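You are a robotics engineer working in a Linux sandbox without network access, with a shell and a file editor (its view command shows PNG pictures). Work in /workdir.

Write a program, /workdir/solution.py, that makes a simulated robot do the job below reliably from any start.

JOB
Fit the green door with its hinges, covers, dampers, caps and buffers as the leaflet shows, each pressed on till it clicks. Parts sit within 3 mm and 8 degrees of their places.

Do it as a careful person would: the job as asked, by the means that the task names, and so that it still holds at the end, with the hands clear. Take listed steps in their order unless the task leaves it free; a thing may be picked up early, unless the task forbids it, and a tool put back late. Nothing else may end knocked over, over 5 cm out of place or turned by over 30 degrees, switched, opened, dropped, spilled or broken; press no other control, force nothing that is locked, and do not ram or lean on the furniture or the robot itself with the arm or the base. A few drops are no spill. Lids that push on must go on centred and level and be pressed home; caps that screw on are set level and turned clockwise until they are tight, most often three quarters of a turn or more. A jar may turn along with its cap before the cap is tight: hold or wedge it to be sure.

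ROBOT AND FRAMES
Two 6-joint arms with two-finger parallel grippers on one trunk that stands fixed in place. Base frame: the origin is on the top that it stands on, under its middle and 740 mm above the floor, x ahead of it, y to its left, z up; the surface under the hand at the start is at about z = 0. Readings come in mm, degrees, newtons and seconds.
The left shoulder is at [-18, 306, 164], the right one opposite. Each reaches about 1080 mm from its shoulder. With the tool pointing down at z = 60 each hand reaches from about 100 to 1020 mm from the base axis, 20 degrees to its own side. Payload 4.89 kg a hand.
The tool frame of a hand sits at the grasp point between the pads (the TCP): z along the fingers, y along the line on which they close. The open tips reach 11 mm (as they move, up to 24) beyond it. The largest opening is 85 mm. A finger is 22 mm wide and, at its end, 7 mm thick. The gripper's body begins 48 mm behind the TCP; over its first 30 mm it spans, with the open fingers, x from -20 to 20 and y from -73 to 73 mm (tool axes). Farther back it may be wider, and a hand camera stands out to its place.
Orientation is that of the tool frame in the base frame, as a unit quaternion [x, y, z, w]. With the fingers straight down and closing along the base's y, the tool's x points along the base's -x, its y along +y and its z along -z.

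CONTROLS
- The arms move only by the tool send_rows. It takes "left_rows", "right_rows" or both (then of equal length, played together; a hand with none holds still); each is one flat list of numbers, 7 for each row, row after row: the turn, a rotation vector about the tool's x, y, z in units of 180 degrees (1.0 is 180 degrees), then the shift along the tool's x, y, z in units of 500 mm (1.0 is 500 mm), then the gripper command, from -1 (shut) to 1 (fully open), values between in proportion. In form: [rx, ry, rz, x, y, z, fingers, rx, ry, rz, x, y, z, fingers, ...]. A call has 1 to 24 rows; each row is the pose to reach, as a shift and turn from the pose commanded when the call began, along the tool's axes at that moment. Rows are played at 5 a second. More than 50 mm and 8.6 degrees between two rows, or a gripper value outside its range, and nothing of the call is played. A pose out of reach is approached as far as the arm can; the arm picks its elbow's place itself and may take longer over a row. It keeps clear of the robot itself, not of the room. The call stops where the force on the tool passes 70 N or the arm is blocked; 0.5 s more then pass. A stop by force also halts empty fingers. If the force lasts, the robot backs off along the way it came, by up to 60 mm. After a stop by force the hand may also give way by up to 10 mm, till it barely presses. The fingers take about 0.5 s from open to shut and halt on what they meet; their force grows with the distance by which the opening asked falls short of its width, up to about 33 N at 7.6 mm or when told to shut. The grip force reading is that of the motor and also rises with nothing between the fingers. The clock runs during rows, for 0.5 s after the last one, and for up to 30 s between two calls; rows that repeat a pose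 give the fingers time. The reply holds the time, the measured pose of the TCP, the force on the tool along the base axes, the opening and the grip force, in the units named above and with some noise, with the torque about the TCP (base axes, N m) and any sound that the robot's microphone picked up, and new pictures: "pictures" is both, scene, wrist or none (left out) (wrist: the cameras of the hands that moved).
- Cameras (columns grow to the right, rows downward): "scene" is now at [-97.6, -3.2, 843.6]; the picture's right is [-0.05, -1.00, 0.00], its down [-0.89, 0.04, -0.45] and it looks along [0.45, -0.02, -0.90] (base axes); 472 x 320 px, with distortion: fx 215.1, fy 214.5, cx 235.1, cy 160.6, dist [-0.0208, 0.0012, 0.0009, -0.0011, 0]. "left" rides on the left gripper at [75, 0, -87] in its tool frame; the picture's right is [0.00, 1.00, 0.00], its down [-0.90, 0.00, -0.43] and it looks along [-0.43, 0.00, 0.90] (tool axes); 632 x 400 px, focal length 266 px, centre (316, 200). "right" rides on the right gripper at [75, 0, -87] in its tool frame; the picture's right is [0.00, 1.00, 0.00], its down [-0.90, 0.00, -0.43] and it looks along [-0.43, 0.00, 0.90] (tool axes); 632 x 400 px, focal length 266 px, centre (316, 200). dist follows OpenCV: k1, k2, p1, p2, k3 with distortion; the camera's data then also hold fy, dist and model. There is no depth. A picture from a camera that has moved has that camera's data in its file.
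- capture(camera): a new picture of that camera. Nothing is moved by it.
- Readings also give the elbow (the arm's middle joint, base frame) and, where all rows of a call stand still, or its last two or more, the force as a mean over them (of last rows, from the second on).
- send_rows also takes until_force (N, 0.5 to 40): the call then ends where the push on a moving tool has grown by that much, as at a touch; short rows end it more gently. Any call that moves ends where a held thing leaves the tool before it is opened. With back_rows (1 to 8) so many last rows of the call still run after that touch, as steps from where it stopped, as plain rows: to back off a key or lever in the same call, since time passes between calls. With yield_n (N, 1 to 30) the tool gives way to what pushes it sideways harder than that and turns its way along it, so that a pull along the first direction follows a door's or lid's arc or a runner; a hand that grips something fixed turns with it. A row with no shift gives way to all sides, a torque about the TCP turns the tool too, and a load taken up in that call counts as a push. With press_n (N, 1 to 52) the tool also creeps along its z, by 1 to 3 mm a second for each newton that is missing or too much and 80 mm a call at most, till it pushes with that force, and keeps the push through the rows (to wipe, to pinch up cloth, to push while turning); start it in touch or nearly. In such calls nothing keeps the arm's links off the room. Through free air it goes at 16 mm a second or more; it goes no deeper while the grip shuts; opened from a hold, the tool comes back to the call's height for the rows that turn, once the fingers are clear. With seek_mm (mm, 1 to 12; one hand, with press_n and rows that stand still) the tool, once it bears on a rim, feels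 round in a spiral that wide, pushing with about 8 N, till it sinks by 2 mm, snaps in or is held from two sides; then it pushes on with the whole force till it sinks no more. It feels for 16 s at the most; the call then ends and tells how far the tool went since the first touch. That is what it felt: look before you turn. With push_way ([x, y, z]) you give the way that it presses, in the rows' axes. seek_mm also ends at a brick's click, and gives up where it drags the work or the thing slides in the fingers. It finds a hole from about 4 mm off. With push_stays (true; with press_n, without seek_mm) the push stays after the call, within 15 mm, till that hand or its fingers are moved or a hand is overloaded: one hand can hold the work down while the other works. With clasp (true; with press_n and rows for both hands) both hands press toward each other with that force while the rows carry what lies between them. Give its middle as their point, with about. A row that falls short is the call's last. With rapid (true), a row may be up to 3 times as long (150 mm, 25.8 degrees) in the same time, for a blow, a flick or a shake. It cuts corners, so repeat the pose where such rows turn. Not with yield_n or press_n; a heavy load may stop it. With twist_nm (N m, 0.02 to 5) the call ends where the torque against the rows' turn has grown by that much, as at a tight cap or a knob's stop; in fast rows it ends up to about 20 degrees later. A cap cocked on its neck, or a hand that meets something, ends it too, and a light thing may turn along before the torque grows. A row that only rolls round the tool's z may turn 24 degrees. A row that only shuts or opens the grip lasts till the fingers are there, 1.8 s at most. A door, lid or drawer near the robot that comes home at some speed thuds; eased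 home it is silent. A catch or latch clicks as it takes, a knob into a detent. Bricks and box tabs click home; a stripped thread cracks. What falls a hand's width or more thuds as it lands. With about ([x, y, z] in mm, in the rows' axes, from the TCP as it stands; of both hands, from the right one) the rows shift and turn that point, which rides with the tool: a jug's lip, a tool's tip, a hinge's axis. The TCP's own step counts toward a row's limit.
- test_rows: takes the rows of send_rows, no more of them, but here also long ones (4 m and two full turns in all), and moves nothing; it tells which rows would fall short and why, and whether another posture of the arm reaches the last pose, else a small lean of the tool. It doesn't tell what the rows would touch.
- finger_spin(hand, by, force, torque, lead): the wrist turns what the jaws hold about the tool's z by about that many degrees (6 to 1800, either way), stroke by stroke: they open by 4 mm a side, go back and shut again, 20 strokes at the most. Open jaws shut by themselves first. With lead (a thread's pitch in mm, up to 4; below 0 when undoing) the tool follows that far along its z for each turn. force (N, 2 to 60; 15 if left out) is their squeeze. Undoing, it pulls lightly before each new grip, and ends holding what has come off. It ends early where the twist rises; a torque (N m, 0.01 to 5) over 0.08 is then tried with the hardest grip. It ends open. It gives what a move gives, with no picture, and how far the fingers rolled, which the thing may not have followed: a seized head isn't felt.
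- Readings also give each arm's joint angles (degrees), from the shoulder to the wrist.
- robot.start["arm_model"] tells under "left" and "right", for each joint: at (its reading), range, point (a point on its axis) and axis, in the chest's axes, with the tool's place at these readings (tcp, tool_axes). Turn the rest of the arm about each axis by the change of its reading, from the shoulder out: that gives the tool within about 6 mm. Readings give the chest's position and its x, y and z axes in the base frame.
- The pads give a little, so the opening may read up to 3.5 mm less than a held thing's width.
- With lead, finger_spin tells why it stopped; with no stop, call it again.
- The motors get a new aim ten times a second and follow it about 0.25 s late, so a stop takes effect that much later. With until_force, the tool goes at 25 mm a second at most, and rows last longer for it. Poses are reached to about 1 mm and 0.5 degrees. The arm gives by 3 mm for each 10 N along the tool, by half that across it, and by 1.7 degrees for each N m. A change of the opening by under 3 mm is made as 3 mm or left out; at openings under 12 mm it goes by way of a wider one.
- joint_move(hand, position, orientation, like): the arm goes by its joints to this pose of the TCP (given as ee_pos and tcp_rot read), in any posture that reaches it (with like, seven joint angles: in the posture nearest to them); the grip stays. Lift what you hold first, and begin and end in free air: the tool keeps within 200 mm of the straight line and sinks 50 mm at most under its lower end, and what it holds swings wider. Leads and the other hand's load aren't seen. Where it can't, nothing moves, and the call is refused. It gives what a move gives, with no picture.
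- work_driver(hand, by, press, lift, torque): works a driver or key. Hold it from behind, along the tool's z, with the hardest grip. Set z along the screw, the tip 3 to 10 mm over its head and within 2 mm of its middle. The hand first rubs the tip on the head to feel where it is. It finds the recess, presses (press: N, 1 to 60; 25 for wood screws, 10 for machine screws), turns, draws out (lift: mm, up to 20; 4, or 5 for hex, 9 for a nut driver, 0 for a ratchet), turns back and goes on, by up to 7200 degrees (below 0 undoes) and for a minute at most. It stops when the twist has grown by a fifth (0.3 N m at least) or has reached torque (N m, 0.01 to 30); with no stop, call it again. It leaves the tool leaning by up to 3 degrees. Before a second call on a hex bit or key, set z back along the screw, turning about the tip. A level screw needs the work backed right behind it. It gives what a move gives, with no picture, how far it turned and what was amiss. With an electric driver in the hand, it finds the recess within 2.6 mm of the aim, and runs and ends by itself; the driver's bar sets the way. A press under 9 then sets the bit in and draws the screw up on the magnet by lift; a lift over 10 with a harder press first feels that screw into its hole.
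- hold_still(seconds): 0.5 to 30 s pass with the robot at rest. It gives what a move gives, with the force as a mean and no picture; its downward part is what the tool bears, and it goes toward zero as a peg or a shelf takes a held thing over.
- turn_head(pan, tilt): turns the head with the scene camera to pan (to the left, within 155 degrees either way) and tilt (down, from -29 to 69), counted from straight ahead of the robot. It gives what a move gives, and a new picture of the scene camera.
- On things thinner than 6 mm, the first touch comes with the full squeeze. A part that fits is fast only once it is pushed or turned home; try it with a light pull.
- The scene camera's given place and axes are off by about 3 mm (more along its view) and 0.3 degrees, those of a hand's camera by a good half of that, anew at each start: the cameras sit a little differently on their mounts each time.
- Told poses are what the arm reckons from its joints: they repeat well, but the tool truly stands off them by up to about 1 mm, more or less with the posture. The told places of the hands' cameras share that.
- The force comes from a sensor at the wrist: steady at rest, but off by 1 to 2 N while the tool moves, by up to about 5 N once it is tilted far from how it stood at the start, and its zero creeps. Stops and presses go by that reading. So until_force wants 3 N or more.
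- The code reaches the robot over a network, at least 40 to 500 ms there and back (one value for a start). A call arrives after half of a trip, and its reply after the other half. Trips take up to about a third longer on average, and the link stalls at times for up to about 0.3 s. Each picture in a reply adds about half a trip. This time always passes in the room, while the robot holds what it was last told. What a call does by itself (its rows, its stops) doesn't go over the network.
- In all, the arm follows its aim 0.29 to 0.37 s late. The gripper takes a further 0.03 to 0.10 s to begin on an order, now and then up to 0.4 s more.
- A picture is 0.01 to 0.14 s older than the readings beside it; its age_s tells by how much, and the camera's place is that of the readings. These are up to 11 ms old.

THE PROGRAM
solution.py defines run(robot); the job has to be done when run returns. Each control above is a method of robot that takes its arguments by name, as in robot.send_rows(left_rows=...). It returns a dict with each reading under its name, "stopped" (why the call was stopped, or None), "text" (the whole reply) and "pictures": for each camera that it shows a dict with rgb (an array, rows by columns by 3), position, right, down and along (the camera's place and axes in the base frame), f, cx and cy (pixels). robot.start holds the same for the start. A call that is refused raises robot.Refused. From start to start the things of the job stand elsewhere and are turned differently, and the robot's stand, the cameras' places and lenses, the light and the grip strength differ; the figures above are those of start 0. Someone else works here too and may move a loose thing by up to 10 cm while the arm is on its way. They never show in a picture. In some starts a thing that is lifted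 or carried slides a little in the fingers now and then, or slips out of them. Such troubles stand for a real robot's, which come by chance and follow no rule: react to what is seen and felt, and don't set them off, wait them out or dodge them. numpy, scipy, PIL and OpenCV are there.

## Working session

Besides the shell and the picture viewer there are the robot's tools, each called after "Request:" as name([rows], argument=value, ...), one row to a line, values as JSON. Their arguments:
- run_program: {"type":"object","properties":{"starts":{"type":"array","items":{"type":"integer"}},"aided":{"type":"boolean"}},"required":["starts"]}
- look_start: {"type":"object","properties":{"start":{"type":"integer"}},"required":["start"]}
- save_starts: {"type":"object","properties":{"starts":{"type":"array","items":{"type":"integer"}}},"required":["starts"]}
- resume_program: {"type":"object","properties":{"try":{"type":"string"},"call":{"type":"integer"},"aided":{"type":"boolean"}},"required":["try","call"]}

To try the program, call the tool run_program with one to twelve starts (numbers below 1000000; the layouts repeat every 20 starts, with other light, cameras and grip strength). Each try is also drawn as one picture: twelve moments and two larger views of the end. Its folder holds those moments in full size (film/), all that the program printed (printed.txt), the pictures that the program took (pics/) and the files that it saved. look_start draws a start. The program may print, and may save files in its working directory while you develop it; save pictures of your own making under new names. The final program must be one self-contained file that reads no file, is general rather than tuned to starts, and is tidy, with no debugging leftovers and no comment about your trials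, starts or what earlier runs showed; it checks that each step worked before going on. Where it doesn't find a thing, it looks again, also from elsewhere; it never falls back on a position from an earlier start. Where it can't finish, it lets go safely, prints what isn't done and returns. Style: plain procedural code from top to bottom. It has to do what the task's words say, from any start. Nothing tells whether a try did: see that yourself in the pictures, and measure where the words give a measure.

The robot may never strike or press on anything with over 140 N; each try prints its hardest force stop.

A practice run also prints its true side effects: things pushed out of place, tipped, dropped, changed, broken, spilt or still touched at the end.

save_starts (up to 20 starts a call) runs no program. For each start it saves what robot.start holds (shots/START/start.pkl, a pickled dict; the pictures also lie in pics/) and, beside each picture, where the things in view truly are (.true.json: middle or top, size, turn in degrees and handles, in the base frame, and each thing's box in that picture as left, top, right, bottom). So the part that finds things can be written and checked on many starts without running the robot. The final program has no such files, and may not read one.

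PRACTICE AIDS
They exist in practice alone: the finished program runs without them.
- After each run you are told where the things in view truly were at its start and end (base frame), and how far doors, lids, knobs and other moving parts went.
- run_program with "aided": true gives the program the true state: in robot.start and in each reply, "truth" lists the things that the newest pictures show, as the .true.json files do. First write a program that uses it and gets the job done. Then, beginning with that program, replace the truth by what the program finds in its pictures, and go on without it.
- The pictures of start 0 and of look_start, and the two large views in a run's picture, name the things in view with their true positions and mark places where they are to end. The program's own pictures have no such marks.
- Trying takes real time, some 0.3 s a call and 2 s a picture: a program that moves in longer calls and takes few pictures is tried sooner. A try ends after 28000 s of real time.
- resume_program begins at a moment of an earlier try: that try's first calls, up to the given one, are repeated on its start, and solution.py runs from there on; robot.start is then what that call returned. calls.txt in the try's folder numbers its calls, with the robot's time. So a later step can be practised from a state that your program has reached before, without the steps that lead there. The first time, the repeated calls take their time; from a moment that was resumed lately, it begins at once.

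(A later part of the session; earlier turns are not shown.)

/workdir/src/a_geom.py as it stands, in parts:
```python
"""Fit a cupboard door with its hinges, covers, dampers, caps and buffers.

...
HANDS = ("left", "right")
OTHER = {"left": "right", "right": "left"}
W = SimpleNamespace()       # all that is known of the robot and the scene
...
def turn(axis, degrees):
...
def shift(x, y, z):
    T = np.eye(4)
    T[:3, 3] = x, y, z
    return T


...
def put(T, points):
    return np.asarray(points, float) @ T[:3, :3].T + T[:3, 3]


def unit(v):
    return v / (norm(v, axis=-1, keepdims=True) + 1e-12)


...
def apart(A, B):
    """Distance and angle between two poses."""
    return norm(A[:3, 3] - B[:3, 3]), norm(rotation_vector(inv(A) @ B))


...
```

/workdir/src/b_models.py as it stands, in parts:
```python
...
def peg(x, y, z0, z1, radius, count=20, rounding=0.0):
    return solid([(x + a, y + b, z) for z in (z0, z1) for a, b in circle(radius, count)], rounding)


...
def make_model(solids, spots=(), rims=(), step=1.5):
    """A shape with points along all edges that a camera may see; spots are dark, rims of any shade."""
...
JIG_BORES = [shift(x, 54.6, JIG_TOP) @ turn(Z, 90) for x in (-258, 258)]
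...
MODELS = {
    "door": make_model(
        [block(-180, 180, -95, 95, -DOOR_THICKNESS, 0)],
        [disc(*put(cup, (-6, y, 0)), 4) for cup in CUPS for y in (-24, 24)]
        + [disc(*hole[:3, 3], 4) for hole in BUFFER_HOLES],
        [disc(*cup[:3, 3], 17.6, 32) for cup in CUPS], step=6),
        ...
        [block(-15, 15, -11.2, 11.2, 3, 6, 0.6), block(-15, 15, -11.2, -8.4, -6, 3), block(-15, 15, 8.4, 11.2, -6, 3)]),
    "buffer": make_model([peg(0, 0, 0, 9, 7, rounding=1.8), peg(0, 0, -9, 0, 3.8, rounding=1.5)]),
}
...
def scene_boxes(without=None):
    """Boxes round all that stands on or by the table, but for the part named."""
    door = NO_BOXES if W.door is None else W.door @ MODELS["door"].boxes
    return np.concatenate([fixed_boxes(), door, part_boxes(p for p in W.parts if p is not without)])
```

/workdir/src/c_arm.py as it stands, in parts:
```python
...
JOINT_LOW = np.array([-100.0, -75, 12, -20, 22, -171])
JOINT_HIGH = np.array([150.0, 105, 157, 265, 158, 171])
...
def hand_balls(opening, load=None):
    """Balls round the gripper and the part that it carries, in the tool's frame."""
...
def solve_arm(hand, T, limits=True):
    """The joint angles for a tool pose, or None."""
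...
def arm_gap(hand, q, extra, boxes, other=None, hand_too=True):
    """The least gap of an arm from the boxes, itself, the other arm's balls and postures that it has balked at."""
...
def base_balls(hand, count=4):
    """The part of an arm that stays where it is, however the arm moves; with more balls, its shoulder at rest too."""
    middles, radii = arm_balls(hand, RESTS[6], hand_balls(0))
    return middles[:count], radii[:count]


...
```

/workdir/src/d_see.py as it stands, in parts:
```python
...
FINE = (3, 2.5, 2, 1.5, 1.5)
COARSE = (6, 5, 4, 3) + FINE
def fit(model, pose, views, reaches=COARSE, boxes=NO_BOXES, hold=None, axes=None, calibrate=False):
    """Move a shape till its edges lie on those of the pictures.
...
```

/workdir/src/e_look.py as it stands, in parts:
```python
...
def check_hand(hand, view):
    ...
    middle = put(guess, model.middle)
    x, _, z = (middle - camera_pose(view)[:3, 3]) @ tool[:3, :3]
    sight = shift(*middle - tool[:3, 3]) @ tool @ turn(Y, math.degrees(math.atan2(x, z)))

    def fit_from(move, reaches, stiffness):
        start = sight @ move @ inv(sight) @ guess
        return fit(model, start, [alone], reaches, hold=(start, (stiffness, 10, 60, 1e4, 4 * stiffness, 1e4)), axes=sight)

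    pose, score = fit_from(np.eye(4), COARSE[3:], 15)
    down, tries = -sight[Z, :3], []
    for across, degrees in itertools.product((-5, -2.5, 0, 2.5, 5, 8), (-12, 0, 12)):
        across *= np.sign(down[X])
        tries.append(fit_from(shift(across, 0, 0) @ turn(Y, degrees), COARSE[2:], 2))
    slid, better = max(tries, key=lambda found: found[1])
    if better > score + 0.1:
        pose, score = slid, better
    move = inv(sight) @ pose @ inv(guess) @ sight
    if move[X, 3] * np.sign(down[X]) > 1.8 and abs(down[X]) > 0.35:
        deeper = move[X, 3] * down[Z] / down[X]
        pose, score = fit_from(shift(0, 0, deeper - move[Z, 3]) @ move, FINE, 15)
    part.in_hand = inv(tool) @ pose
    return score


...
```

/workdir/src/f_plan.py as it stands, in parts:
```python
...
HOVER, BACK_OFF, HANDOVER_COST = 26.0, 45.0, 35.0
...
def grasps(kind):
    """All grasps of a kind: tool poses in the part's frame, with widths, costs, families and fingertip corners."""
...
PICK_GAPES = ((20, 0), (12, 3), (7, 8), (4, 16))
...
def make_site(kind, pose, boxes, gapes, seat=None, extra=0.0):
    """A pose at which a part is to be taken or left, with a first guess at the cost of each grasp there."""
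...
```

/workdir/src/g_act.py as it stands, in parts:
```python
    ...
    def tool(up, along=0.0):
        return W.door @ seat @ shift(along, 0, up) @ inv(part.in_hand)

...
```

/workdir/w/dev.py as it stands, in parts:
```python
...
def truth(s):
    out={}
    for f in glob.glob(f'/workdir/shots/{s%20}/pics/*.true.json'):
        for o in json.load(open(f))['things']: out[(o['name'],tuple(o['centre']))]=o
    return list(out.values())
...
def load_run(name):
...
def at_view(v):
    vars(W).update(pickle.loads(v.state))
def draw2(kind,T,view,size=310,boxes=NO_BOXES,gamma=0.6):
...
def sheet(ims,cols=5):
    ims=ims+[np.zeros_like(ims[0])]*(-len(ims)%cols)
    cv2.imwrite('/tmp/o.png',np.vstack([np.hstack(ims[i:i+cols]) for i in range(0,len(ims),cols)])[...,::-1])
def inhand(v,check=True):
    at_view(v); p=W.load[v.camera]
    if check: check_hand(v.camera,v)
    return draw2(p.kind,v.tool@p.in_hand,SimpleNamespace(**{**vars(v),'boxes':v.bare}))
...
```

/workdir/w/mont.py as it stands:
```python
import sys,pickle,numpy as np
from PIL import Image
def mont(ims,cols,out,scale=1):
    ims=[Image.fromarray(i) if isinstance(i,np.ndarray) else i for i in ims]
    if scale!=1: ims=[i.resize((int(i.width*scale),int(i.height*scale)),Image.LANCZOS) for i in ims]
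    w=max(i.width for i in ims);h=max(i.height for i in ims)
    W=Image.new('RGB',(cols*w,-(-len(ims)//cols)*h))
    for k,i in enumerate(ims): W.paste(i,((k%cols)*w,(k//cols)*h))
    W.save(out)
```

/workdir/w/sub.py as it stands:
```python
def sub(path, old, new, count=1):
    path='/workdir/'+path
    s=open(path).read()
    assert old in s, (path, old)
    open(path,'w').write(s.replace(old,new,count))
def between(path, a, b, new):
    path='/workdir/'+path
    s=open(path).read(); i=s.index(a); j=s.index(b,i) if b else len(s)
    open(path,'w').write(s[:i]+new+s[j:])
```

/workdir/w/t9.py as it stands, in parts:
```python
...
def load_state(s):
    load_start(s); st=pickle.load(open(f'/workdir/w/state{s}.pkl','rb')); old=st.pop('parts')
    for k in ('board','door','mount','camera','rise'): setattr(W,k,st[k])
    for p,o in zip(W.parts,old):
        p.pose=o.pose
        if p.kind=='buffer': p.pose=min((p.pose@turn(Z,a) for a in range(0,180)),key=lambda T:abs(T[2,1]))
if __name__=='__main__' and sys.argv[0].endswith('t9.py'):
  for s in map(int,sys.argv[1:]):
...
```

```bash
cd /workdir; sed -n 3,47p src/d_tparts.py; sed -n 115,135p src/d_tparts.py; sed -n 169,208p src/d_tparts.py; python3 w/v4.py c 015_start5 015_start7 | grep buffer
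cat > w/y1.py <<'E'
exec(open('/workdir/w/dev.py').read())
ims=[]
for run,ns in (('015_start5',(91,93,101,103)),('015_start7',(105,))):
    views,log=load_run(run)
    for n in ns:
        ims.append(inhand(views[n],False))
        print(n,(views[n].tool@W.load[views[n].camera].in_hand)[:3,3], W.load[views[n].camera].in_hand.round(2)[:3].tolist(), W.width)
sheet(ims)
E
python3 w/y1.py
```

```text
KINDS = ("hinge", "cover", "damper", "cap", "buffer")
TILTS = [turn(X, 0), turn(X, 20), turn(X, -20), turn(Y, 20), turn(Y, -20)]

# For each kind: the point that stands out in a picture, how far the true one may be from it,
# the headings to try, and the ways in which it may lie, the usual ones first.
SEARCH = {
    "hinge": ((45, 0, 20), (33, 9, 9), range(0, 360, 9),
              [turn(Y, a) @ turn(X, b) for a in (0, 16, 30) for b in (-36, -18, 0, 18, 36)],
              [turn(Y, a) @ turn(X, b) for a in (0, 18) for b in (-100, -65, 65, 100, 160, 180, 200)]),
    "cover": ((0, 0, 3), (6, 24, 6), range(0, 180, 10), TILTS, [turn(X, 180), turn(Y, 90), turn(Y, 45)]),
    "damper": ((0, 0, 3), (6, 6, 9), range(0, 360, 15),
               TILTS + [turn(X, 90), turn(X, -90), turn(Y, 90)], [turn(X, 180)]),
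    "cap": ((0, 0, 3), (9, 9, 9), range(0, 360, 15), TILTS, [turn(X, 180), turn(X, 90), turn(Y, 90)]),
    "buffer": ((0, 0, 3), (6, 6, 6), range(0, 360, 20), [turn(Y, 93), turn(Y, 60)], [turn(X, 180), turn(X, 0)]),
}


def neutral(image):
    red, yellow = tints(image)
    return above(0.13, np.abs(red - 0.02), 0.06) * above(0.3, np.abs(yellow), 0.1)


def colour_map(kind, image, scale):
    """How much each pixel looks like a part of that kind, in a picture of `scale` pixels to the mm."""
    def around(operation, channel, size):
        size = 2 * round(size * scale / 2) + 1
        return cv2.morphologyEx(channel, operation, np.ones((size, size), np.uint8))

    red, yellow = tints(image)
    if kind == "damper":
        return above(-red, 0.15, 0.1) * above(-yellow, 0.12, 0.1)
    if kind == "buffer":
        return above(red, 0.45, 0.14)
    if kind == "cover":
        ratio = (image[..., 0] + 5) / (around(cv2.MORPH_CLOSE, image[..., 0], 40) + 5)
        return neutral(image) * above(0.7, ratio, 0.25)
    if kind == "cap":
        size = 2 * round(28 * scale) + 1
        lines = (np.ones((1, size)), np.ones((size, 1)), np.eye(size * 3 // 4 | 1), np.eye(size * 3 // 4 | 1)[::-1])
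        ground = np.max([cv2.morphologyEx(image[..., 2], cv2.MORPH_OPEN, k.astype(np.uint8)) for k in lines], 0)
        ratio = (image[..., 2] + 5) / (ground + 5)
        return neutral(image) * above(ratio, 1.25, 0.3)
    filled = around(cv2.MORPH_CLOSE, image, 11)
    return neutral(filled) * neutral(image) * above(0.7, (image[..., 1] + 5) / (filled[..., 1] + 5), 0.3)

def body_map(kind, patch):
    return cv2.dilate(colour_map(kind, patch.image, 0.8).astype(np.float32), np.ones((3, 3)))


def body_points(kind):
    """Points of a part that show its colour; of a hinge, its dark marks."""
    if kind == "hinge":
        return np.array([dot[:3] for dot in HINGE_DOTS] + [(29, 0, 22), (39, 0, 22)], float)
    return put(MODELS[kind].boxes[0], CUBE * 0.6)


def colour_share(kind, pose, views, boxes=NO_BOXES):
    shares = []
    for view in views:
        patch = cut_out(view, put(pose, MODELS[kind].middle), MODELS[kind].radius + 35, 0.8)
        points = put(pose, body_points(kind))
        points = points[in_sight(view, points, boxes)]
        if len(points):
            shares += list(sample(body_map(kind, patch), project(patch, points)[0]))
    return float(np.mean(shares)) if shares else 0.0

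def twins(kind):
    """The turns that leave a part looking and fitting the same."""
    return [turn(Z, a) for a in range(0, 360, {"cover": 180, "cap": 180, "buffer": 15}.get(kind, 360))]


def differs(kind, A, B):
    """The farthest that a corner of a part's shape lies apart at two poses."""
    points = MODELS[kind].points
    return min(norm(put(A @ twin, points) - put(B, points), axis=1).max() for twin in twins(kind))


def ground_boxes():
    return np.concatenate([W.board @ SURROUNDINGS[:1], W.board @ BOARD_BOXES, W.door @ MODELS["door"].boxes])


def blinds(part=None):
    """What may hide a part or bear it, apart from the robot, the table and the board."""
    return np.concatenate([ground_boxes()[2:], part_boxes(p for p in W.parts if p is not part)])


def merit(kind, pose, score, views, part=None):
    """How far a fit is to be believed: by its edges, its colour, and by how it rests on the ground."""
    holes = [W.board @ bore for bore in JIG_BORES] + [W.door @ hole for hole in CUPS + BUFFER_HOLES]
    gap = point_gaps(put(pose, MODELS[kind].at), np.concatenate([ground_boxes()[:2], blinds(part)])).min()
    if any(norm((inv(hole) @ pose)[:3, 3]) < 12 for hole in holes):
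        gap = max(gap, 0)
    return (score * (0.35 + 0.65 * min(1, 1.3 * colour_share(kind, pose, views)))
            * np.interp(gap, (-12, -3, 4, 25), (0.5, 1, 1, 0.5)))


def locate(kind, seed, views, part=None):
    """The best pose for a part of that kind near a point, and its merit."""
    views, best = best_views(views, seed, 4), (None, 0.0)
    for attitudes, favour in zip(SEARCH[kind][3:], (1, 0.92)):
        for pose in rough_poses(kind, seed, views[:3], attitudes, 5) if views else ():
            pose, score = fit(MODELS[kind], pose, views, (4, 4, 3, 3, 2, 2, 1.5, 1.5), blinds(part))
            value = merit(kind, pose, score, views, part) * favour
            if value > best[1]:
                best = pose, value
    return best
91 buffer 0.50 [0.5 -0.  1.][0. -11.7 -0.] err [ 0.7 -0.2  0.4] -> [-0.3 -0.2 -0.2] 0.1s
93 buffer 0.28 [-0.1 -0.2 -7.9][0.  0.1 -0.] err [ 7.5  0.1 -2.8] -> [  7.4   0.2 -10.7] 0.1s
95 buffer 0.38 [-0.1 -0. -0.][-0. 0. -0.] err [ 3.2  0.6 -2.7] -> [ 3.2  0.6 -2.8] 0.1s
101 buffer 0.42 [4.2 0.1 -3.8][0. -0.2 0.] err [ 0.1  0.6 -0.9] -> [-3.7  0.5 -5.1] 0.1s
103 buffer 0.20 [0.2 -0. -0.1][0. 12. -0.] err [-8.3  0.1 -0.5] -> [-8.5  0.1 -0.6] 0.1s
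105 buffer 0.33 [-0. -0. 0.][0. -0. 0.] err [ 0.1 -0.5  0.8] -> [ 0.1 -0.5  0.9] 0.1s
103 buffer 0.48 [0.5 -0.5 0.9][-0. -0.4 0.] err [ 0.7  0.1 -0.8] -> [-0.2 -0.3 -1.3] 0.1s
105 buffer 0.39 [-4.1 -0.1 2.7][-0. -0. -0.] err [-5.2  0.  -0.4] -> [-1.1 -0.1  2.3] 0.1s
106 buffer 0.36 [-0. -0.1 0.][0. -0. 0.] err [-2.1 -0.1  3.3] -> [-2.1 -0.2  3.3] 0.1s
107 buffer 0.36 [-0. -0.1 0.][0. -0. 0.] err [-2.1 -0.1  3.3] -> [-2.1 -0.2  3.3] 0.1s
108 buffer 0.40 [-0. -0.1 0.][0. -0. 0.] err [-2.1 -0.1  3.3] -> [-2.1 -0.2  3.3] 0.1s
109 buffer 0.39 [-0. -0.1 0.][0. -0. 0.] err [-2.1 -0.1  3.3] -> [-2.1 -0.2  3.3] 0.1s
110 buffer 0.38 [-0. -0.1 0.][0. -0. 0.] err [-2.1 -0.1  3.3] -> [-2.1 -0.3  3.3] 0.1s
111 buffer 0.41 [-0. -0.2 0.][0. -0. 0.] err [-2.1 -0.1  3.3] -> [-2.  -0.3  3.3] 0.1s
112 buffer 0.38 [-0. -0.1 0.][0. -0. 0.] err [-2.1 -0.2  3.3] -> [-2.1 -0.2  3.3] 0.1s
113 buffer 0.37 [-0. -0.1 0.][0. -0. 0.] err [-2.1 -0.2  3.3] -> [-2.  -0.3  3.3] 0.1s
114 buffer 0.40 [-0. -0.1 0.][0. -0. 0.] err [-2.1 -0.2  3.3] -> [-2.1 -0.3  3.3] 0.1s
115 buffer 0.41 [-0. -0.1 0.][0. -0. 0.] err [-2.1 -0.2  3.3] -> [-2.1 -0.3  3.3] 0.1s
116 buffer 0.41 [-0. -0.1 0.][0. -0. 0.] err [-2.1 -0.2  3.3] -> [-2.1 -0.3  3.3] 0.1s
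117 buffer 0.41 [-0. -0.1 0.][0. -0. 0.] err [-2.1 -0.2  3.3] -> [-2.  -0.3  3.3] 0.1s
118 buffer 0.41 [-0. -0.1 0.][0. -0. 0.] err [-2.1 -0.2  3.3] -> [-2.  -0.3  3.3] 0.1s
119 buffer 0.41 [-0. -0.1 0.][0. -0. 0.] err [-2.1 -0.2  3.3] -> [-2.1 -0.3  3.3] 0.1s
120 buffer 0.38 [-0. -0.1 0.][0. -0. 0.] err [-2.1 -0.2  3.3] -> [-2.1 -0.3  3.3] 0.1s
121 buffer 0.40 [-0. -0.1 0.][0. -0. 0.] err [-2.1 -0.2  3.3] -> [-2.  -0.3  3.3] 0.1s
91 [305.1   90.24 128.73] [[-0.0, 0.0, 1.0, 14.45], [0.0, -1.0, 0.0, 0.0], [1.0, 0.0, 0.0, 20.34]] {'left': np.float64(22.4), 'right': np.float64(7.6)}
93 [345.35 267.1   82.22] [[-1.0, 0.0, -0.0, 0.65], [0.0, 1.0, 0.0, 0.0], [0.0, 0.0, -1.0, 23.78]] {'left': np.float64(14.0), 'right': np.float64(7.6)}
101 [306.16  91.1  130.4 ] [[0.0, 0.0, -1.0, -13.82], [0.0, 1.0, 0.0, 0.0], [1.0, 0.0, 0.0, 20.77]] {'left': np.float64(7.6), 'right': np.float64(7.6)}
103 [389.01 -45.66  82.49] [[1.0, 0.0, 0.0, -0.38], [0.0, -1.0, 0.0, 0.0], [0.0, 0.0, -1.0, 24.61]] {'left': np.float64(7.6), 'right': np.float64(14.0)}
105 [295.77 162.09  81.62] [[1.0, 0.0, 0.0, 0.38], [0.0, -1.0, 0.0, 0.0], [0.0, 0.0, -1.0, 23.08]] {'left': np.float64(14.0), 'right': np.float64(7.6)}
```

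View /tmp/o.png

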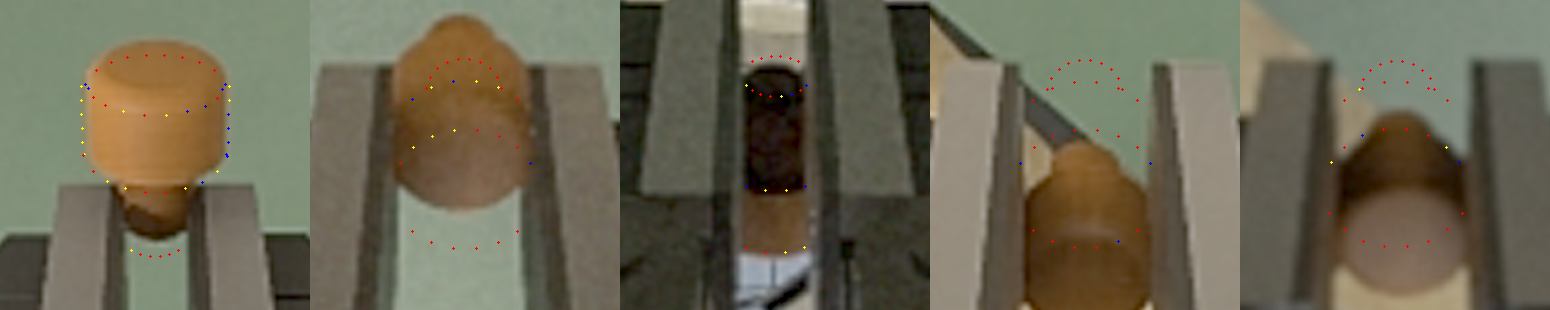

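```bash
cd /workdir; cat w/sub.py; cat > /tmp/e.py <<'E'
exec(open('/workdir/w/sub.py').read())
sub('src/b_models.py','''"buffer": make_model([peg(0, 0, 0, 9, 7, rounding=1.8), peg(0, 0, -9, 0, 3.8, rounding=1.5)]),''',
'''"buffer": make_model([peg(0, 0, 0, 9, 7, 36, 1.8), peg(0, 0, -9, 0, 3.8, 24, 1.5)], step=1),''')
between('src/e_look.py','    pose, score = fit_from(np.eye(4), COARSE[3:], 15)','    part.in_hand = inv(tool) @ pose\n    return score','''    pose, score = fit_from(np.eye(4), COARSE[3:], 15)
    down = unit(-sight[Z, :3] * (1, 0, 1))
    moves = [shift(*down * far) for far in (0, 2.5, 5, 8)] + [shift(across, 0, 0) for across in (-5, -2.5, 2.5, 5)]
    for move, degrees in itertools.product(moves, (0, -12, 12)):
        other, better = fit_from(move @ turn(Y, degrees), COARSE[2:], 2)
        better -= 0.08 + 0.006 * apart(other, guess)[1]
        if better > score:
            pose, score = other, better
    move = inv(sight) @ pose @ inv(guess) @ sight
    if move[X, 3] * np.sign(down[X]) > 1.8 and abs(down[X]) > 0.35:
        deeper = move[X, 3] * down[Z] / down[X]
        pose, score = fit_from(shift(0, 0, deeper - move[Z, 3]) @ move, FINE, 15)
''')
sub('src/e_look.py','(stiffness, 10, 60, 1e4, 4 * stiffness, 1e4)','(stiffness, 10, 4 * stiffness, 1e4, 4 * stiffness, 1e4)')
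E
python3 /tmp/e.py; sed -n '/^def check_hand/,/^def new_part/p' src/e_look.py | tail -22; python3 w/v4.py c 014_start5 | grep hinge; python3 w/v4.py c 015_start5 015_start7 | head -50
```

```text
def sub(path, old, new, count=1):
    path='/workdir/'+path
    s=open(path).read()
    assert old in s, (path, old)
    open(path,'w').write(s.replace(old,new,count))
def between(path, a, b, new):
    path='/workdir/'+path
    s=open(path).read(); i=s.index(a); j=s.index(b,i) if b else len(s)
    open(path,'w').write(s[:i]+new+s[j:])

    def fit_from(move, reaches, stiffness):
        start = sight @ move @ inv(sight) @ guess
        return fit(model, start, [alone], reaches, hold=(start, (stiffness, 10, 4 * stiffness, 1e4, 4 * stiffness, 1e4)), axes=sight)

    pose, score = fit_from(np.eye(4), COARSE[3:], 15)
    down = unit(-sight[Z, :3] * (1, 0, 1))
    moves = [shift(*down * far) for far in (0, 2.5, 5, 8)] + [shift(across, 0, 0) for across in (-5, -2.5, 2.5, 5)]
    for move, degrees in itertools.product(moves, (0, -12, 12)):
        other, better = fit_from(move @ turn(Y, degrees), COARSE[2:], 2)
        better -= 0.08 + 0.006 * apart(other, guess)[1]
        if better > score:
            pose, score = other, better
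    move = inv(sight) @ pose @ inv(guess) @ sight
    if move[X, 3] * np.sign(down[X]) > 1.8 and abs(down[X]) > 0.35:
        deeper = move[X, 3] * down[Z] / down[X]
        pose, score = fit_from(shift(0, 0, deeper - move[Z, 3]) @ move, FINE, 15)
    part.in_hand = inv(tool) @ pose
    return score


def new_part(kind):
23 hinge 0.73 [0.3 -0.2 -6.3][0. -3.5 -0.] err  ->  0.3s
25 hinge 0.57 [0.1 -0.3 0.2][0.  0.2 -0.] err  ->  0.3s
31 hinge 0.67 [2.5 -0.4 -3.5][0. -1. -0.] err  ->  0.4s
33 hinge 0.73 [-0.7 -0.5 -0.7][-0. -0.3 0.] err  ->  0.3s
30 hinge 0.72 [-0.7 -0.6 -0.2][0.  0.3 -0.] err [ 1.2 -0.4 -0.4] -> [ 0.5  0.2 -0.9] 0.4s
32 hinge 0.74 [-0.2 0.1 -0.][0.  0.3 -0.] err [-0.4  0.4 -0.3] -> [-0.6  0.3 -0.5] 0.5s
38 hinge 0.72 [0.9 -0.3 0.7][0.  0.6 -0.] err [-0.2  0.4 -0.5] -> [ 0.7  0.7 -0.1] 0.5s
40 hinge 0.75 [0.2 -0.3 -0.][0. -0. 0.] err [ 1.   0.  -0.6] -> [ 1.2  0.4 -0.6] 0.4s
46 cover 0.67 [-0.7 -1.  0.8][0. -0. -0.5] err [ 0.8 -0.8 -1.6] -> [ 1.8 -0.1 -0.8] 0.3s
48 cover 0.73 [0.1 -0.2 0.1][0. -0. -0.1] err [ 1.1  0.7 -1.2] -> [ 1.3  0.6 -1.1] 0.2s
53 cover 0.68 [-0.3 -0.  0.4][0. 0. 0.] err [ 0.3 -0.5  0.8] -> [ 0.7 -0.5  1. ] 0.2s
55 cover 0.57 [-0.3 0.  0.4][0. 0.3 0.] err [-3.   0.1  5.6] -> [-2.6  0.1  5.9] 0.2s
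63 damper 0.72 [0.1 -0.2 0.][0. 0.1 0.] err [-0.2 -0.3 -0.8] -> [-0.1 -0.1 -0.8] 0.2s
65 damper 0.72 [0.1 -0.2 0.1][0. -0.1 0.] err [-0.1  0.2 -0.2] -> [ 0.   0.4 -0.1] 0.2s
70 damper 0.66 [1. -0.3 -2.][0. 0.1 0.] err [ 0.5 -0.3  2. ] -> [ 1.5  0.1 -0. ] 0.2s
72 damper 0.67 [-0.1 -0.1 -0.][0. -0. -0.] err [ 2.5 -0.1 -0.8] -> [ 2.4  0.  -0.8] 0.3s
77 cap 0.74 [-0.1 0.4 0.1][0. -0.2 0.] err [ 0.5  0.3 -0.8] -> [ 0.6  0.6 -0.7] 0.2s
79 cap 0.75 [-0.4 0.1 0.3][0. 0. 0.] err [-0.2  0.1 -1. ] -> [ 0.2  0.2 -0.8] 0.2s
84 cap 0.62 [-1.2 -0.1 0.9][0. 0.1 0.] err [-1.5 -0.2 -0.9] -> [-0.3 -0.3 -0. ] 0.2s
86 cap 0.73 [0.1 0.1 -0.1][0. 0. 0.] err [-0.5 -0.3  0.4] -> [-0.6 -0.2  0.3] 0.2s
91 buffer 0.43 [2.7 -0.1 -0.][0. -11.7  0.] err [ 0.7 -0.2  0.4] -> [ 0.7 -0.3 -2.3] 0.2s
93 buffer 0.26 [-0.2 -0.1 -7.8][0.  0.2 -0.] err [ 7.5  0.1 -2.8] -> [  7.3   0.2 -10.6] 0.2s
95 buffer 0.43 [-0.1 -0. -0.][-0. 0. 0.] err [ 3.2  0.6 -2.7] -> [ 3.2  0.6 -2.8] 0.2s
101 buffer 0.42 [-0.2 -0.  0.2][0. 0. -0.] err [ 0.1  0.6 -0.9] -> [ 0.3  0.6 -0.7] 0.1s
103 buffer 0.18 [-4.6 -0.1 3.1][-0. -0. -0.] err [-8.3  0.1 -0.5] -> [-3.7  0.   2.6] 0.2s
105 buffer 0.40 [-0.2 -0.1 0.1][0. -0.1 0.] err [ 0.1 -0.5  0.8] -> [ 0.2 -0.5  1. ] 0.2s
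23 hinge 0.75 [-0.2 0.8 -0.3][-0.  0.1 -0.] err [-0.2  0.1  0.3] -> [-0.5 -0.6 -0. ] 0.4s
25 hinge 0.78 [0.1 -0.3 -0.1][0. -0.2 -0.] err [-0.6 -0.2 -0.9] -> [-0.6  0.1 -0.9] 0.4s
49 hinge 0.50 [0.1 -0.6 0.2][0. -0. -0.] err [-0.5  0.3 -0.8] -> [-0.4  0.9 -0.7] 0.4s
51 hinge 0.50 [-0. -0.5 -0.2][0. -0.1 -0.] err [-0.2 -0.  -0.3] -> [-0.4  0.5 -0.4] 0.4s
59 cover 0.64 [-0.4 0. -0.3][0.  0.1 -0.] err [ 0.7 -0.3  1. ] -> [ 0.3 -0.3  0.7] 0.2s
61 cover 0.61 [-0.2 -0.2 0.3][0. -1.8 -0.] err [ 1.3 -0.1 -1.6] -> [ 1.1  0.  -1.3] 0.2s
66 cover 0.63 [0.1 1.3 -0.7][0.  0. -0.7] err [ 0.4  0.4 -0.3] -> [-0.9  0.3 -1. ] 0.2s
68 cover 0.62 [0.1 -0. -0.][-0. -0. -0.] err [ 0.9  0.5 -1.5] -> [ 0.9  0.4 -1.5] 0.3s
73 damper 0.71 [-0.1 0.1 0.][0. 0.1 0.] err [ 0.4 -0.7  0.2] -> [ 0.5 -0.6  0.3] 0.2s
75 damper 0.68 [0. -0. -0.][-0.  0.1 0.] err [ 0.5  0.4 -0.5] -> [ 0.5  0.4 -0.5] 0.2s
80 damper 0.51 [1.1 -0.8 0.2][0. 0.6 0.] err [-1.8 -0.6 -0.2] -> [-0.6  0.2  0. ] 0.2s
82 damper 0.69 [-0.3 0.3 -0.1][0. -0. -0.] err [ 1.2  1.3 -1.7] -> [ 0.9  1.1 -1.8] 0.2s
87 cap 0.74 [-0.3 -0.5 0.2][-0. -0.2 0.] err [-0.9  0.3 -1. ] -> [-0.6 -0.2 -0.8] 0.2s
89 cap 0.76 [-0.1 0.2 0.1][0. 0.1 0.] err [-0.4  0.2  0.2] -> [-0.4  0.4  0.2] 0.2s
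96 cap 0.70 [0. 0. -0.][-0. -0.1 0.] err [ 0.8 -0.1 -0.2] -> [ 0.7 -0.1 -0.2] 0.2s
98 cap 0.75 [-0.1 -0.1 0.][-0. -0.2 0.] err [ 1.1 -0.3  0.3] -> [ 1.2 -0.4  0.4] 0.2s
103 buffer 0.45 [0.5 -0.6 0.9][-0. -0.6 0.] err [ 0.7  0.1 -0.8] -> [-0.2 -0.5 -1.3] 0.2s
105 buffer 0.33 [-3.9 -0.1 2.5][0.  0.3 -0.] err [-5.2  0.  -0.4] -> [-1.3 -0.1  2.1] 0.2s
106 buffer 0.39 [-0. -0.2 0.][0. -0. 0.] err [-2.1 -0.1  3.3] -> [-2.1 -0.2  3.3] 0.1s
107 buffer 0.39 [-0. -0.2 0.][0. -0. 0.] err [-2.1 -0.1  3.3] -> [-2.1 -0.2  3.3] 0.1s
108 buffer 0.40 [-0. -0.1 0.][0. -0. 0.] err [-2.1 -0.1  3.3] -> [-2.1 -0.2  3.3] 0.1s
109 buffer 0.40 [-0. -0.2 0.][0. -0. 0.] err [-2.1 -0.1  3.3] -> [-2.1 -0.3  3.3] 0.1s
110 buffer 0.41 [-0. -0.2 0.][0. -0. 0.] err [-2.1 -0.1  3.3] -> [-2.1 -0.3  3.3] 0.1s
111 buffer 0.41 [-0. -0.2 0.][0. -0. 0.] err [-2.1 -0.1  3.3] -> [-2.1 -0.3  3.3] 0.1s
112 buffer 0.40 [-0. -0.1 0.][0. -0. 0.] err [-2.1 -0.2  3.3] -> [-2.1 -0.3  3.3] 0.2s
113 buffer 0.41 [-0. -0.1 0.][0. -0. 0.] err [-2.1 -0.2  3.3] -> [-2.  -0.3  3.3] 0.2s
114 buffer 0.41 [-0. -0.2 0.][0. -0. 0.] err [-2.1 -0.2  3.3] -> [-2.1 -0.3  3.3] 0.2s
115 buffer 0.42 [-0. -0.2 0.][0. -0. 0.] err [-2.1 -0.2  3.3] -> [-2.1 -0.3  3.3] 0.2s
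```

```bash
cd /workdir; cat > w/y2.py <<'E'
exec(open('/workdir/w/dev.py').read())
ims=[]
for run,ns in (('015_start5',(91,101,105)),('015_start7',(103,105))):
    views,log=load_run(run)
    for n in ns:
        v=views[n]; at_view(v); p=W.load[v.camera]; m=MODELS['buffer']
        T=v.tool@p.in_hand
        o=min(v.truth,key=lambda o:norm(np.array(o['centre'])-put(T,m.middle)))
        if n==91: print(o)
        T=shift(*(np.array(o['centre'])-put(T,m.middle)))@T
        al=SimpleNamespace(**{**vars(v),'boxes':v.bare})
        T2,s=fit(m,T,[al],COARSE,hold=(T,(0.1,0.1,0.1,1e4,1e4,1e4)))
        print(n,s,(inv(T)@T2)[:3,3])
        ims.append(draw2('buffer',T2,al))
sheet(ims)
E
python3 w/y2.py
```

```text
{'name': 'door buffer', 'centre': [305.0, 91.0, 129.0], 'size': [14.0, 14.0, 18.0], 'yaw': -75.0, 'tilt': 44, 'foot_top_z': [116.0, 142.0]}
91 0.5354053053418447 [ 2.2  -0.38 -0.54]
101 0.5409882787693894 [ 1.69 -0.85  1.57]
105 0.42677334791631366 [ 0.38 -0.62  2.3 ]
103 0.5844376991541563 [ 2.22 -0.64 -0.25]
105 0.5363914591646857 [-1.   -0.4  -1.12]
```

View /tmp/o.png

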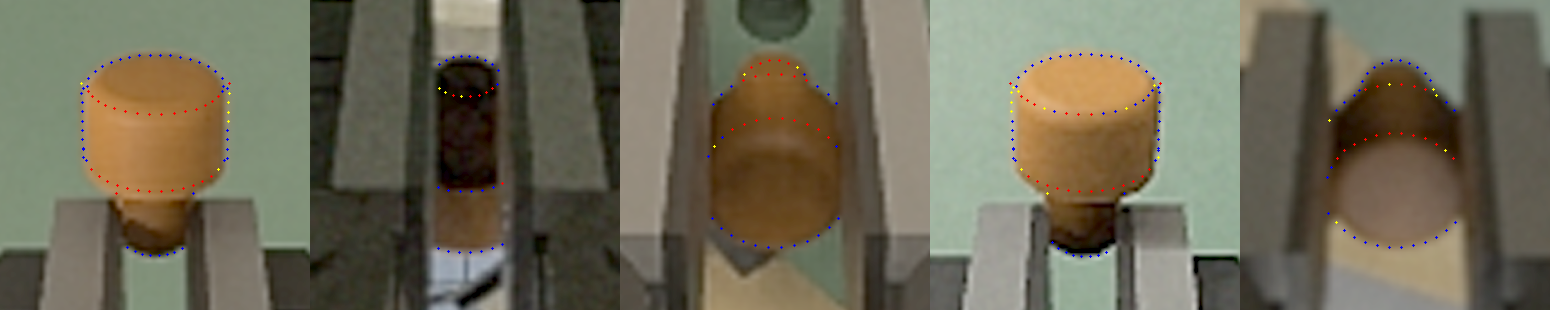

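```bash
cd /workdir; cat > w/y3.py <<'E'
exec(open('/workdir/w/dev.py').read())
cases=[]
for run,ns in (('015_start5',(91,101,105,93,103)),('015_start7',(103,105))):
    views,log=load_run(run)
    for n in ns:
        v=views[n]; at_view(v); p=W.load[v.camera]; m=MODELS['buffer']
        T=v.tool@p.in_hand
        o=min(v.truth,key=lambda o:norm(np.array(o['centre'])-put(T,m.middle)))
        T=shift(*(np.array(o['centre'])-put(T,m.middle)))@T
        cases.append((v,T))
for z0,r1,r2,R,rs in itertools.product((0,-0.5,-1,-1.5),(1.4,1.8,2.2),(1.0,1.5),(7,6.8),(3.8,)):
    m=make_model([peg(0, 0, z0, 9, R, 36, r1), peg(0, 0, -9, z0, rs, 24, r2)], step=1)
    ss=[];ds=[]
    for v,T in cases:
        at_view(v); al=SimpleNamespace(**{**vars(v),'boxes':v.bare})
        T2,s=fit(m,T,[al],COARSE,hold=(T,(0.5,0.5,0.5,1e4,1e4,1e4))); ss.append(s); ds.append(norm((inv(T)@T2)[:3,3]))
    if np.mean(ss)>0.545 or (z0,r1,r2,R)==(0,1.8,1.5,7): print(z0,r1,r2,R,rs,np.round(np.mean(ss),3),np.round(ss,2),np.round(np.mean(ds),2))
E
python3 w/y3.py | sort -k6 -n -r | head -12
```

```text
-1 1.8 1.5 6.8 3.8 0.589 [0.7  0.5  0.43 0.61 0.63 0.7  0.56] 1.01
-1.5 2.2 1.5 6.8 3.8 0.586 [0.71 0.49 0.42 0.58 0.6  0.72 0.59] 1.07
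-1.5 2.2 1.0 6.8 3.8 0.585 [0.71 0.49 0.43 0.57 0.6  0.7  0.58] 1.18
-1.5 1.8 1.5 6.8 3.8 0.585 [0.71 0.47 0.42 0.59 0.59 0.74 0.57] 1.14
-1 1.4 1.5 6.8 3.8 0.579 [0.71 0.43 0.41 0.62 0.61 0.74 0.53] 1.13
-0.5 1.4 1.5 6.8 3.8 0.577 [0.67 0.48 0.43 0.62 0.63 0.67 0.55] 0.95
-1.5 1.8 1.0 6.8 3.8 0.572 [0.7  0.4  0.43 0.59 0.6  0.73 0.55] 1.26
-1 1.8 1.0 6.8 3.8 0.571 [0.68 0.46 0.44 0.6  0.62 0.67 0.54] 1.06
-1 2.2 1.5 6.8 3.8 0.569 [0.66 0.53 0.41 0.58 0.6  0.63 0.57] 1.05
-1 2.2 1.5 7 3.8 0.567 [0.6  0.52 0.42 0.6  0.62 0.63 0.57] 1.03
-1 1.4 1.0 6.8 3.8 0.565 [0.7  0.4  0.42 0.61 0.61 0.71 0.51] 1.22
-0.5 1.8 1.5 6.8 3.8 0.564 [0.62 0.54 0.42 0.6  0.61 0.6  0.55] 1.0
```

```bash
cd /workdir; ls runs/015_start5; cat > w/y4.py <<'E'
exec(open('/workdir/w/dev.py').read())
views,log=load_run('015_start5')
for v in views[-12:]:
    if v.truth: print(v.number,[(o['name'][:12],o['centre'],o.get('foot_top_z')) for o in v.truth if 'buffer' in o['name'] or o['name'].endswith('door')])
E
python3 w/y4.py | tail -5; python3 - <<'E'
import json,glob
d=json.load(open(glob.glob('/workdir/shots/5/pics/*scene*.true.json')[0]))
print(d.keys()); print({k:v for k,v in d.items() if k!='things'})
E
```

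```text
calls.txt
dev.pkl
film
film.png
log.txt
pics
printed.txt
solution.py
103 [('green cupboa', [295.0, 101.0, 25.0], [15.0, 34.0]), ('door buffer', [394.0, -39.0, 83.0], [73.0, 92.0])]
104 [('green cupboa', [295.0, 101.0, 25.0], [15.0, 34.0]), ('door buffer', [424.0, 2.0, 121.0], [111.0, 131.0]), ('door buffer', [346.0, 267.0, 34.0], [25.0, 43.0])]
105 [('green cupboa', [295.0, 101.0, 25.0], [15.0, 34.0]), ('door buffer', [390.0, -45.0, 60.0], [50.0, 70.0])]
106 [('green cupboa', [295.0, 101.0, 25.0], [15.0, 34.0]), ('door buffer', [389.0, -46.0, 35.0], [26.0, 44.0])]
107 [('green cupboa', [295.0, 101.0, 25.0], [15.0, 34.0]), ('door buffer', [389.0, -46.0, 34.0], [25.0, 43.0]), ('door buffer', [346.0, 267.0, 34.0], [25.0, 43.0])]
dict_keys(['time_s', 'things'])
{'time_s': 0.0}
```

```bash
cd /workdir; cat > /tmp/e.py <<'E'
exec(open('/workdir/w/sub.py').read())
sub('src/b_models.py','peg(0, 0, 0, 9, 7, 36, 1.8), peg(0, 0, -9, 0, 3.8, 24, 1.5)','peg(0, 0, -0.9, 9, 6.85, 36, 1.8), peg(0, 0, -9, -0.9, 3.8, 24, 1.5)')
sub('w/t9.py',"if p.kind=='buffer': p.pose=min((p.pose@turn(Z,a) for a in range(0,180)),key=lambda T:abs(T[2,1]))","if p.kind=='buffer': p.pose=min((p.pose@turn(Z,a) for a in range(0,360)),key=lambda T:T[2,0])")
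E
python3 /tmp/e.py;  python3 w/v4.py c 015_start5 015_start7 | grep buffer | head -10; python3 w/v4.py i 015_start5 015_start7 | grep buffer | cut -c1-150; time python3 w/t9.py 8 10 3 2>&1 | cut -c1-420
```

```text
91 buffer 0.60 [2.7 -0.1 -0.][-0. -0.3 -0.] err [ 0.7 -0.2  0.4] -> [ 0.7 -0.3 -2.3] 0.2s
93 buffer 0.35 [-0.2 -0.3 -7.9][0.  0.1 -0.] err [ 7.5  0.1 -2.8] -> [  7.3   0.3 -10.6] 0.2s
95 buffer 0.42 [-0.1 -0.1 -0.][-0. 0. 0.] err [ 3.2  0.6 -2.7] -> [ 3.2  0.7 -2.8] 0.2s
101 buffer 0.40 [-0.4 -0.  0.5][0. 0.3 0.] err [ 0.1  0.6 -0.9] -> [ 0.6  0.6 -0.5] 0.1s
103 buffer 0.15 [0.1 0. -0.1][-0. 0. -0.] err [-8.3  0.1 -0.5] -> [-8.4  0.1 -0.6] 0.2s
105 buffer 0.42 [-1.2 -0. -1.9][0. -11.8  0.] err [ 0.1 -0.5  0.8] -> [ 1.5 -0.5 -0.8] 0.2s
103 buffer 0.61 [0.5 -0.7 0.9][-0. -0.6 0.] err [ 0.7  0.1 -0.8] -> [-0.2 -0.6 -1.3] 0.2s
105 buffer 0.39 [-4. -0.1 2.6][0.  0.2 -0.] err [-5.2  0.  -0.4] -> [-1.2 -0.1  2.2] 0.1s
106 buffer 0.37 [-0.1 -0.1 0.][0. -0. 0.] err [-2.1 -0.1  3.3] -> [-2.  -0.2  3.3] 0.2s
107 buffer 0.37 [-0.1 -0.1 0.][0. -0. 0.] err [-2.1 -0.1  3.3] -> [-2.  -0.2  3.3] 0.2s
89 buffer [258.2 -166.2  15.8][23.3 90. 180.] [ 258.2 -166.2   15.8] 0.70 0.4s | was [258.5 -166.  15.9][23.8  86.9 -180.] mv 1.6 m0.61
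99 buffer [472.2 491.  15.8][95.5  90. -180.] [472.2 491.   15.8] 0.62 0.4s | was [472.1 491.4 15.9][96.3  86.9 -180.] mv 3.0 m0.57
101 buffer [530.5 -260.9  6.8][-118.6  90.  -0.] [ 530.5 -260.9    6.8] 0.66 0.4s | was [530.5 -260.9  6.9][61.5 86.9 180.] mv 1.1 m0.59
-- 8 []
 hin c4 lw16t16>lw16t0 1s; hin c7 rw16t2>rw16t0 0s; cov c72 rw23t13>rw23t15 1s; cov c18 rw69t4>rw69t0 0s; dam c12 lw23t13>lw23t15 1s; dam c112 lw23t45>lw23t45 4s;
   cap [172. 390.  15.] NONE [3, 3] 10 aside: (49, 'rw30t32', 'rw30t30', array([285., 110.,  41.])) 10
 cap c11 rw22t8>rw22t0 0s;
   buffer [158. 208.   9.] NONE [1, 3] 4 aside: (109, 'rw18t19', 'rw18t0', array([245., 110.,  41.])) 7
 buf c41 lw14t51>lw14t15L5 0s;
-- 10 []
 hin c15 rw16t10>rw16t2 0s; hin c5 rw16t0>rw16t2 0s; cov c39 lw69t11>lw69t2 0s; cov c26 rw69t4>rw69t2 0s; dam c8 rw23t18>rw23t17 0s; dam c60 lw39t3=H=rw23t2 2s; cap c22 rw22t3>rw22t2 2s; cap c18 rw22t15>rw22t13 0s; buf c100 lw8t59=H=rw14t29L3 11s;
   buffer [ 422. -348.   17.] NONE [2, 3] 4 aside: (54, 'rw18t1', 'rw18t0', array([ 272., -236.,   16.])) 7

-- 3 []
 hin c2 rw16t9>rw16t0 0s; hin c4 lw16t9>lw16t15 0s; cov c27 rw23t15>rw23t0 0s; cov c29 lw23t15>lw23t15 0s; dam c4 rw23t2>rw23t0 0s; dam c11 lw23t15>lw23t15 0s; cap c8 lw22t4>lw22t0 0s; cap c18 rw22t15>rw22t15 1s;
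   buffer [ 417. -170.   19.] NONE [0, 0] 1 aside: None 4
 buf c64 lw8t18=H=rw14t15L3 2s;
real	0m56.585s
user	0m54.686s
sys	0m0.731s
```

```bash
cd /workdir; cat > /tmp/e.py <<'E'
exec(open('/workdir/w/sub.py').read())
sub('src/e_look.py','itertools.product(moves, (0, -12, 12))','itertools.product(moves, (0,) if part.kind == "buffer" else (0, -12, 12))')
E
python3 /tmp/e.py; cat > w/y5.py <<'E'
exec(open('/workdir/w/t9.py').read().split("if __name__")[0])
load_state(3)
p=[p for p in W.parts if p.kind=='buffer']
for q in p: print((inv(W.board@JIG_BORES[1])@q.pose).round(2)[:3])
# all layouts: where the parts lie, in the board's axes
for s in range(20):
    tr=truth(s); b=[o for o in tr if 'board' in o['name'] and 'cupboard' not in o['name']]
    d=[o for o in tr if 'cupboard door' in o['name']][0]
    print(s,'door',np.round(d['centre'][:2]).astype(int),int(d['yaw']),' '.join(f"{o['name'].split()[-1][:3]}{np.round(o['centre']).astype(int).tolist()}t{o.get('tilt',0)}".replace(' ','') for o in tr if any(k in o['name'] for k in ('buffer','hinge','cap','damper','cover')) and (o.get('tilt',0)>8 and 'buffer' not in o['name'] and 'hinge' not in o['name'] or o['centre'][0]<230 or 'buffer' in o['name'] and o['centre'][2] not in (7,16,41,32))))
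E
python3 w/y5.py
```

```text
[[ 0.03 -0.9   0.44 -1.51]
 [ 0.04  0.44  0.9  -1.86]
 [-1.   -0.01  0.05 -6.47]]
[[  -0.06    0.25    0.97 -154.14]
 [   0.01    0.97   -0.25  484.6 ]
 [  -1.     -0.01   -0.06  -11.41]]
0 door [329 -35] 91 hin[187,265,17]t22 dam[188,-291,12]t90 cap[228,-370,15]t0
1 door [256  58] -53 cov[161,-274,11]t13 dam[198,-180,20]t0 cap[184,409,15]t0
2 door [314  52] 94 hin[193,417,16]t33 cap[473,-316,13]t23
3 door [330  90] -90 cov[212,-149,11]t13 buf[418,-170,19]t93
4 door [309 162] -168 
5 door [293 101] 97 cov[501,-310,11]t15
6 door [306  82] 6 cov[221,-214,12]t2 cap[516,346,12]t26 cap[217,-114,15]t0
7 door [305 -11] -112 hin[189,272,18]t23
8 door [280  90] -90 cov[224,477,12]t2 dam[146,-253,20]t90 cap[173,390,15]t0
9 door [301   5] -80 cap[359,-365,13]t27
10 door [248  -1] 175 cov[198,-353,13]t0
11 door [257  41] -166 cov[163,322,11]t16 cov[192,-236,13]t0 dam[209,-359,20]t0
12 door [414  38] -91 cov[229,306,13]t0 cov[368,-366,10]t10
13 door [297  36] 123 
14 door [357 119] 93 
15 door [330  90] -90 dam[193,-128,12]t90
16 door [326 183] 7 dam[224,334,20]t0 cap[213,-97,10]t26
17 door [303  60] 173 hin[192,261,16]t31 cov[228,229,13]t0 cov[225,-280,12]t3 cap[521,255,10]t26
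18 door [296 106] -41 hin[201,-192,19]t24 cov[292,-315,11]t15 cap[514,449,10]t26
19 door [332  80] 87 
```

```bash
cd /workdir; cat > w/y6.py <<'E'
exec(open('/workdir/w/t9.py').read().split("if __name__")[0])
load_state(2)
p=[p for p in W.parts if p.kind=='hinge' and p.pose[1,3]>350][0]
print(p.pose.round(2)[:3])
g=grasps('hinge'); boxes=scene_boxes(p); site=make_site('hinge',p.pose,boxes,PICK_GAPES)
ks=np.flatnonzero(np.isfinite(site.guess)); print(len(ks))
from collections import Counter
for hand in HANDS:
    c=Counter()
    for k in ks[::7]:
        tool=p.pose@g.pose[k]
        way=[tool, shift(0, 0, BACK_OFF) @ tool, tool @ shift(0, 0, -BACK_OFF)]
        qs=[solve_arm(hand,T) for T in way]
        key=tuple(np.round(tool[:3,2],1))+(int(np.sign(tool[0,0])),)
        if any(q is None for q in qs):
            q=solve_arm(hand,tool,False); c[key,'ik',None if q is None else tuple(np.flatnonzero((q<JOINT_LOW)|(q>JOINT_HIGH)).tolist())]+=1; continue
        gap=arm_gap(hand,np.array(qs),hand_balls(0)[:6],boxes,base_balls(OTHER[hand]),hand_too=False).min()
        c[key,'gap',int(gap//10*10)]+=1
    print(hand)
    d={}
    for (key,*r),n in c.items(): d.setdefault(tuple(map(float,key)),[]).append(r[1] if r[0]=='gap' else 'ik'+str(r[1]))
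    for k in sorted(d): print('  ',k,sorted(d[k],key=str))
E
python3 w/y6.py
```

```text
[[ -0.42   0.71  -0.56 210.38]
 [ -0.86  -0.51   0.01 443.94]
 [ -0.28   0.48   0.83  20.27]]
2036
left
   (-0.3, -0.8, -0.5, -1.0) [-40, -50, -60]
   (-0.3, -0.8, -0.5, 1.0) [-30, -40]
   (-0.1, -0.7, -0.7, -1.0) [-40, -50, 'ik(2,)']
   (-0.1, -0.7, -0.7, 1.0) [-30, 'ik(2,)']
   (0.1, -0.6, -0.8, -1.0) ['ik(0, 1, 2)', 'ik(0, 2)', 'ik(2,)']
   (0.1, -0.6, -0.8, 1.0) ['ik(0, 1, 2)', 'ik(0, 2)', 'ik(2,)']
   (0.3, -0.4, -0.9, -1.0) ['ik(0, 1, 2)', 'ikNone']
   (0.3, -0.4, -0.9, 1.0) ['ik(0, 1, 2)', 'ikNone']
   (0.4, -0.2, -0.9, -1.0) ['ikNone']
   (0.4, -0.2, -0.9, 1.0) ['ikNone']
   (0.6, -0.0, -0.8, -1.0) ['ikNone']
   (0.6, -0.0, -0.8, 1.0) ['ikNone']
   (0.6, 0.2, -0.7, -1.0) ['ikNone']
   (0.6, 0.2, -0.7, 1.0) ['ikNone']
   (0.7, 0.4, -0.6, -1.0) ['ik(1, 2)', 'ikNone']
   (0.7, 0.4, -0.6, 1.0) ['ik(1, 2)', 'ikNone']
right
   (-0.3, -0.8, -0.5, -1.0) ['ikNone']
   (-0.3, -0.8, -0.5, 1.0) ['ikNone']
   (-0.1, -0.7, -0.7, -1.0) ['ikNone']
   (-0.1, -0.7, -0.7, 1.0) ['ikNone']
   (0.1, -0.6, -0.8, -1.0) ['ikNone']
   (0.1, -0.6, -0.8, 1.0) ['ikNone']
   (0.3, -0.4, -0.9, -1.0) ['ikNone']
   (0.3, -0.4, -0.9, 1.0) ['ikNone']
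   (0.4, -0.2, -0.9, -1.0) [-100, -80, -90, 'ik()']
   (0.4, -0.2, -0.9, 1.0) [-100, -80, -90, 'ik()']
   (0.6, -0.0, -0.8, -1.0) [-100, -110, -90]
   (0.6, -0.0, -0.8, 1.0) [-100, -110]
   (0.6, 0.2, -0.7, -1.0) [-100, -80, -90]
   (0.6, 0.2, -0.7, 1.0) [-100, -80, -90]
   (0.7, 0.4, -0.6, -1.0) [-60, -70, -80]
   (0.7, 0.4, -0.6, 1.0) ['ik(5,)']
```

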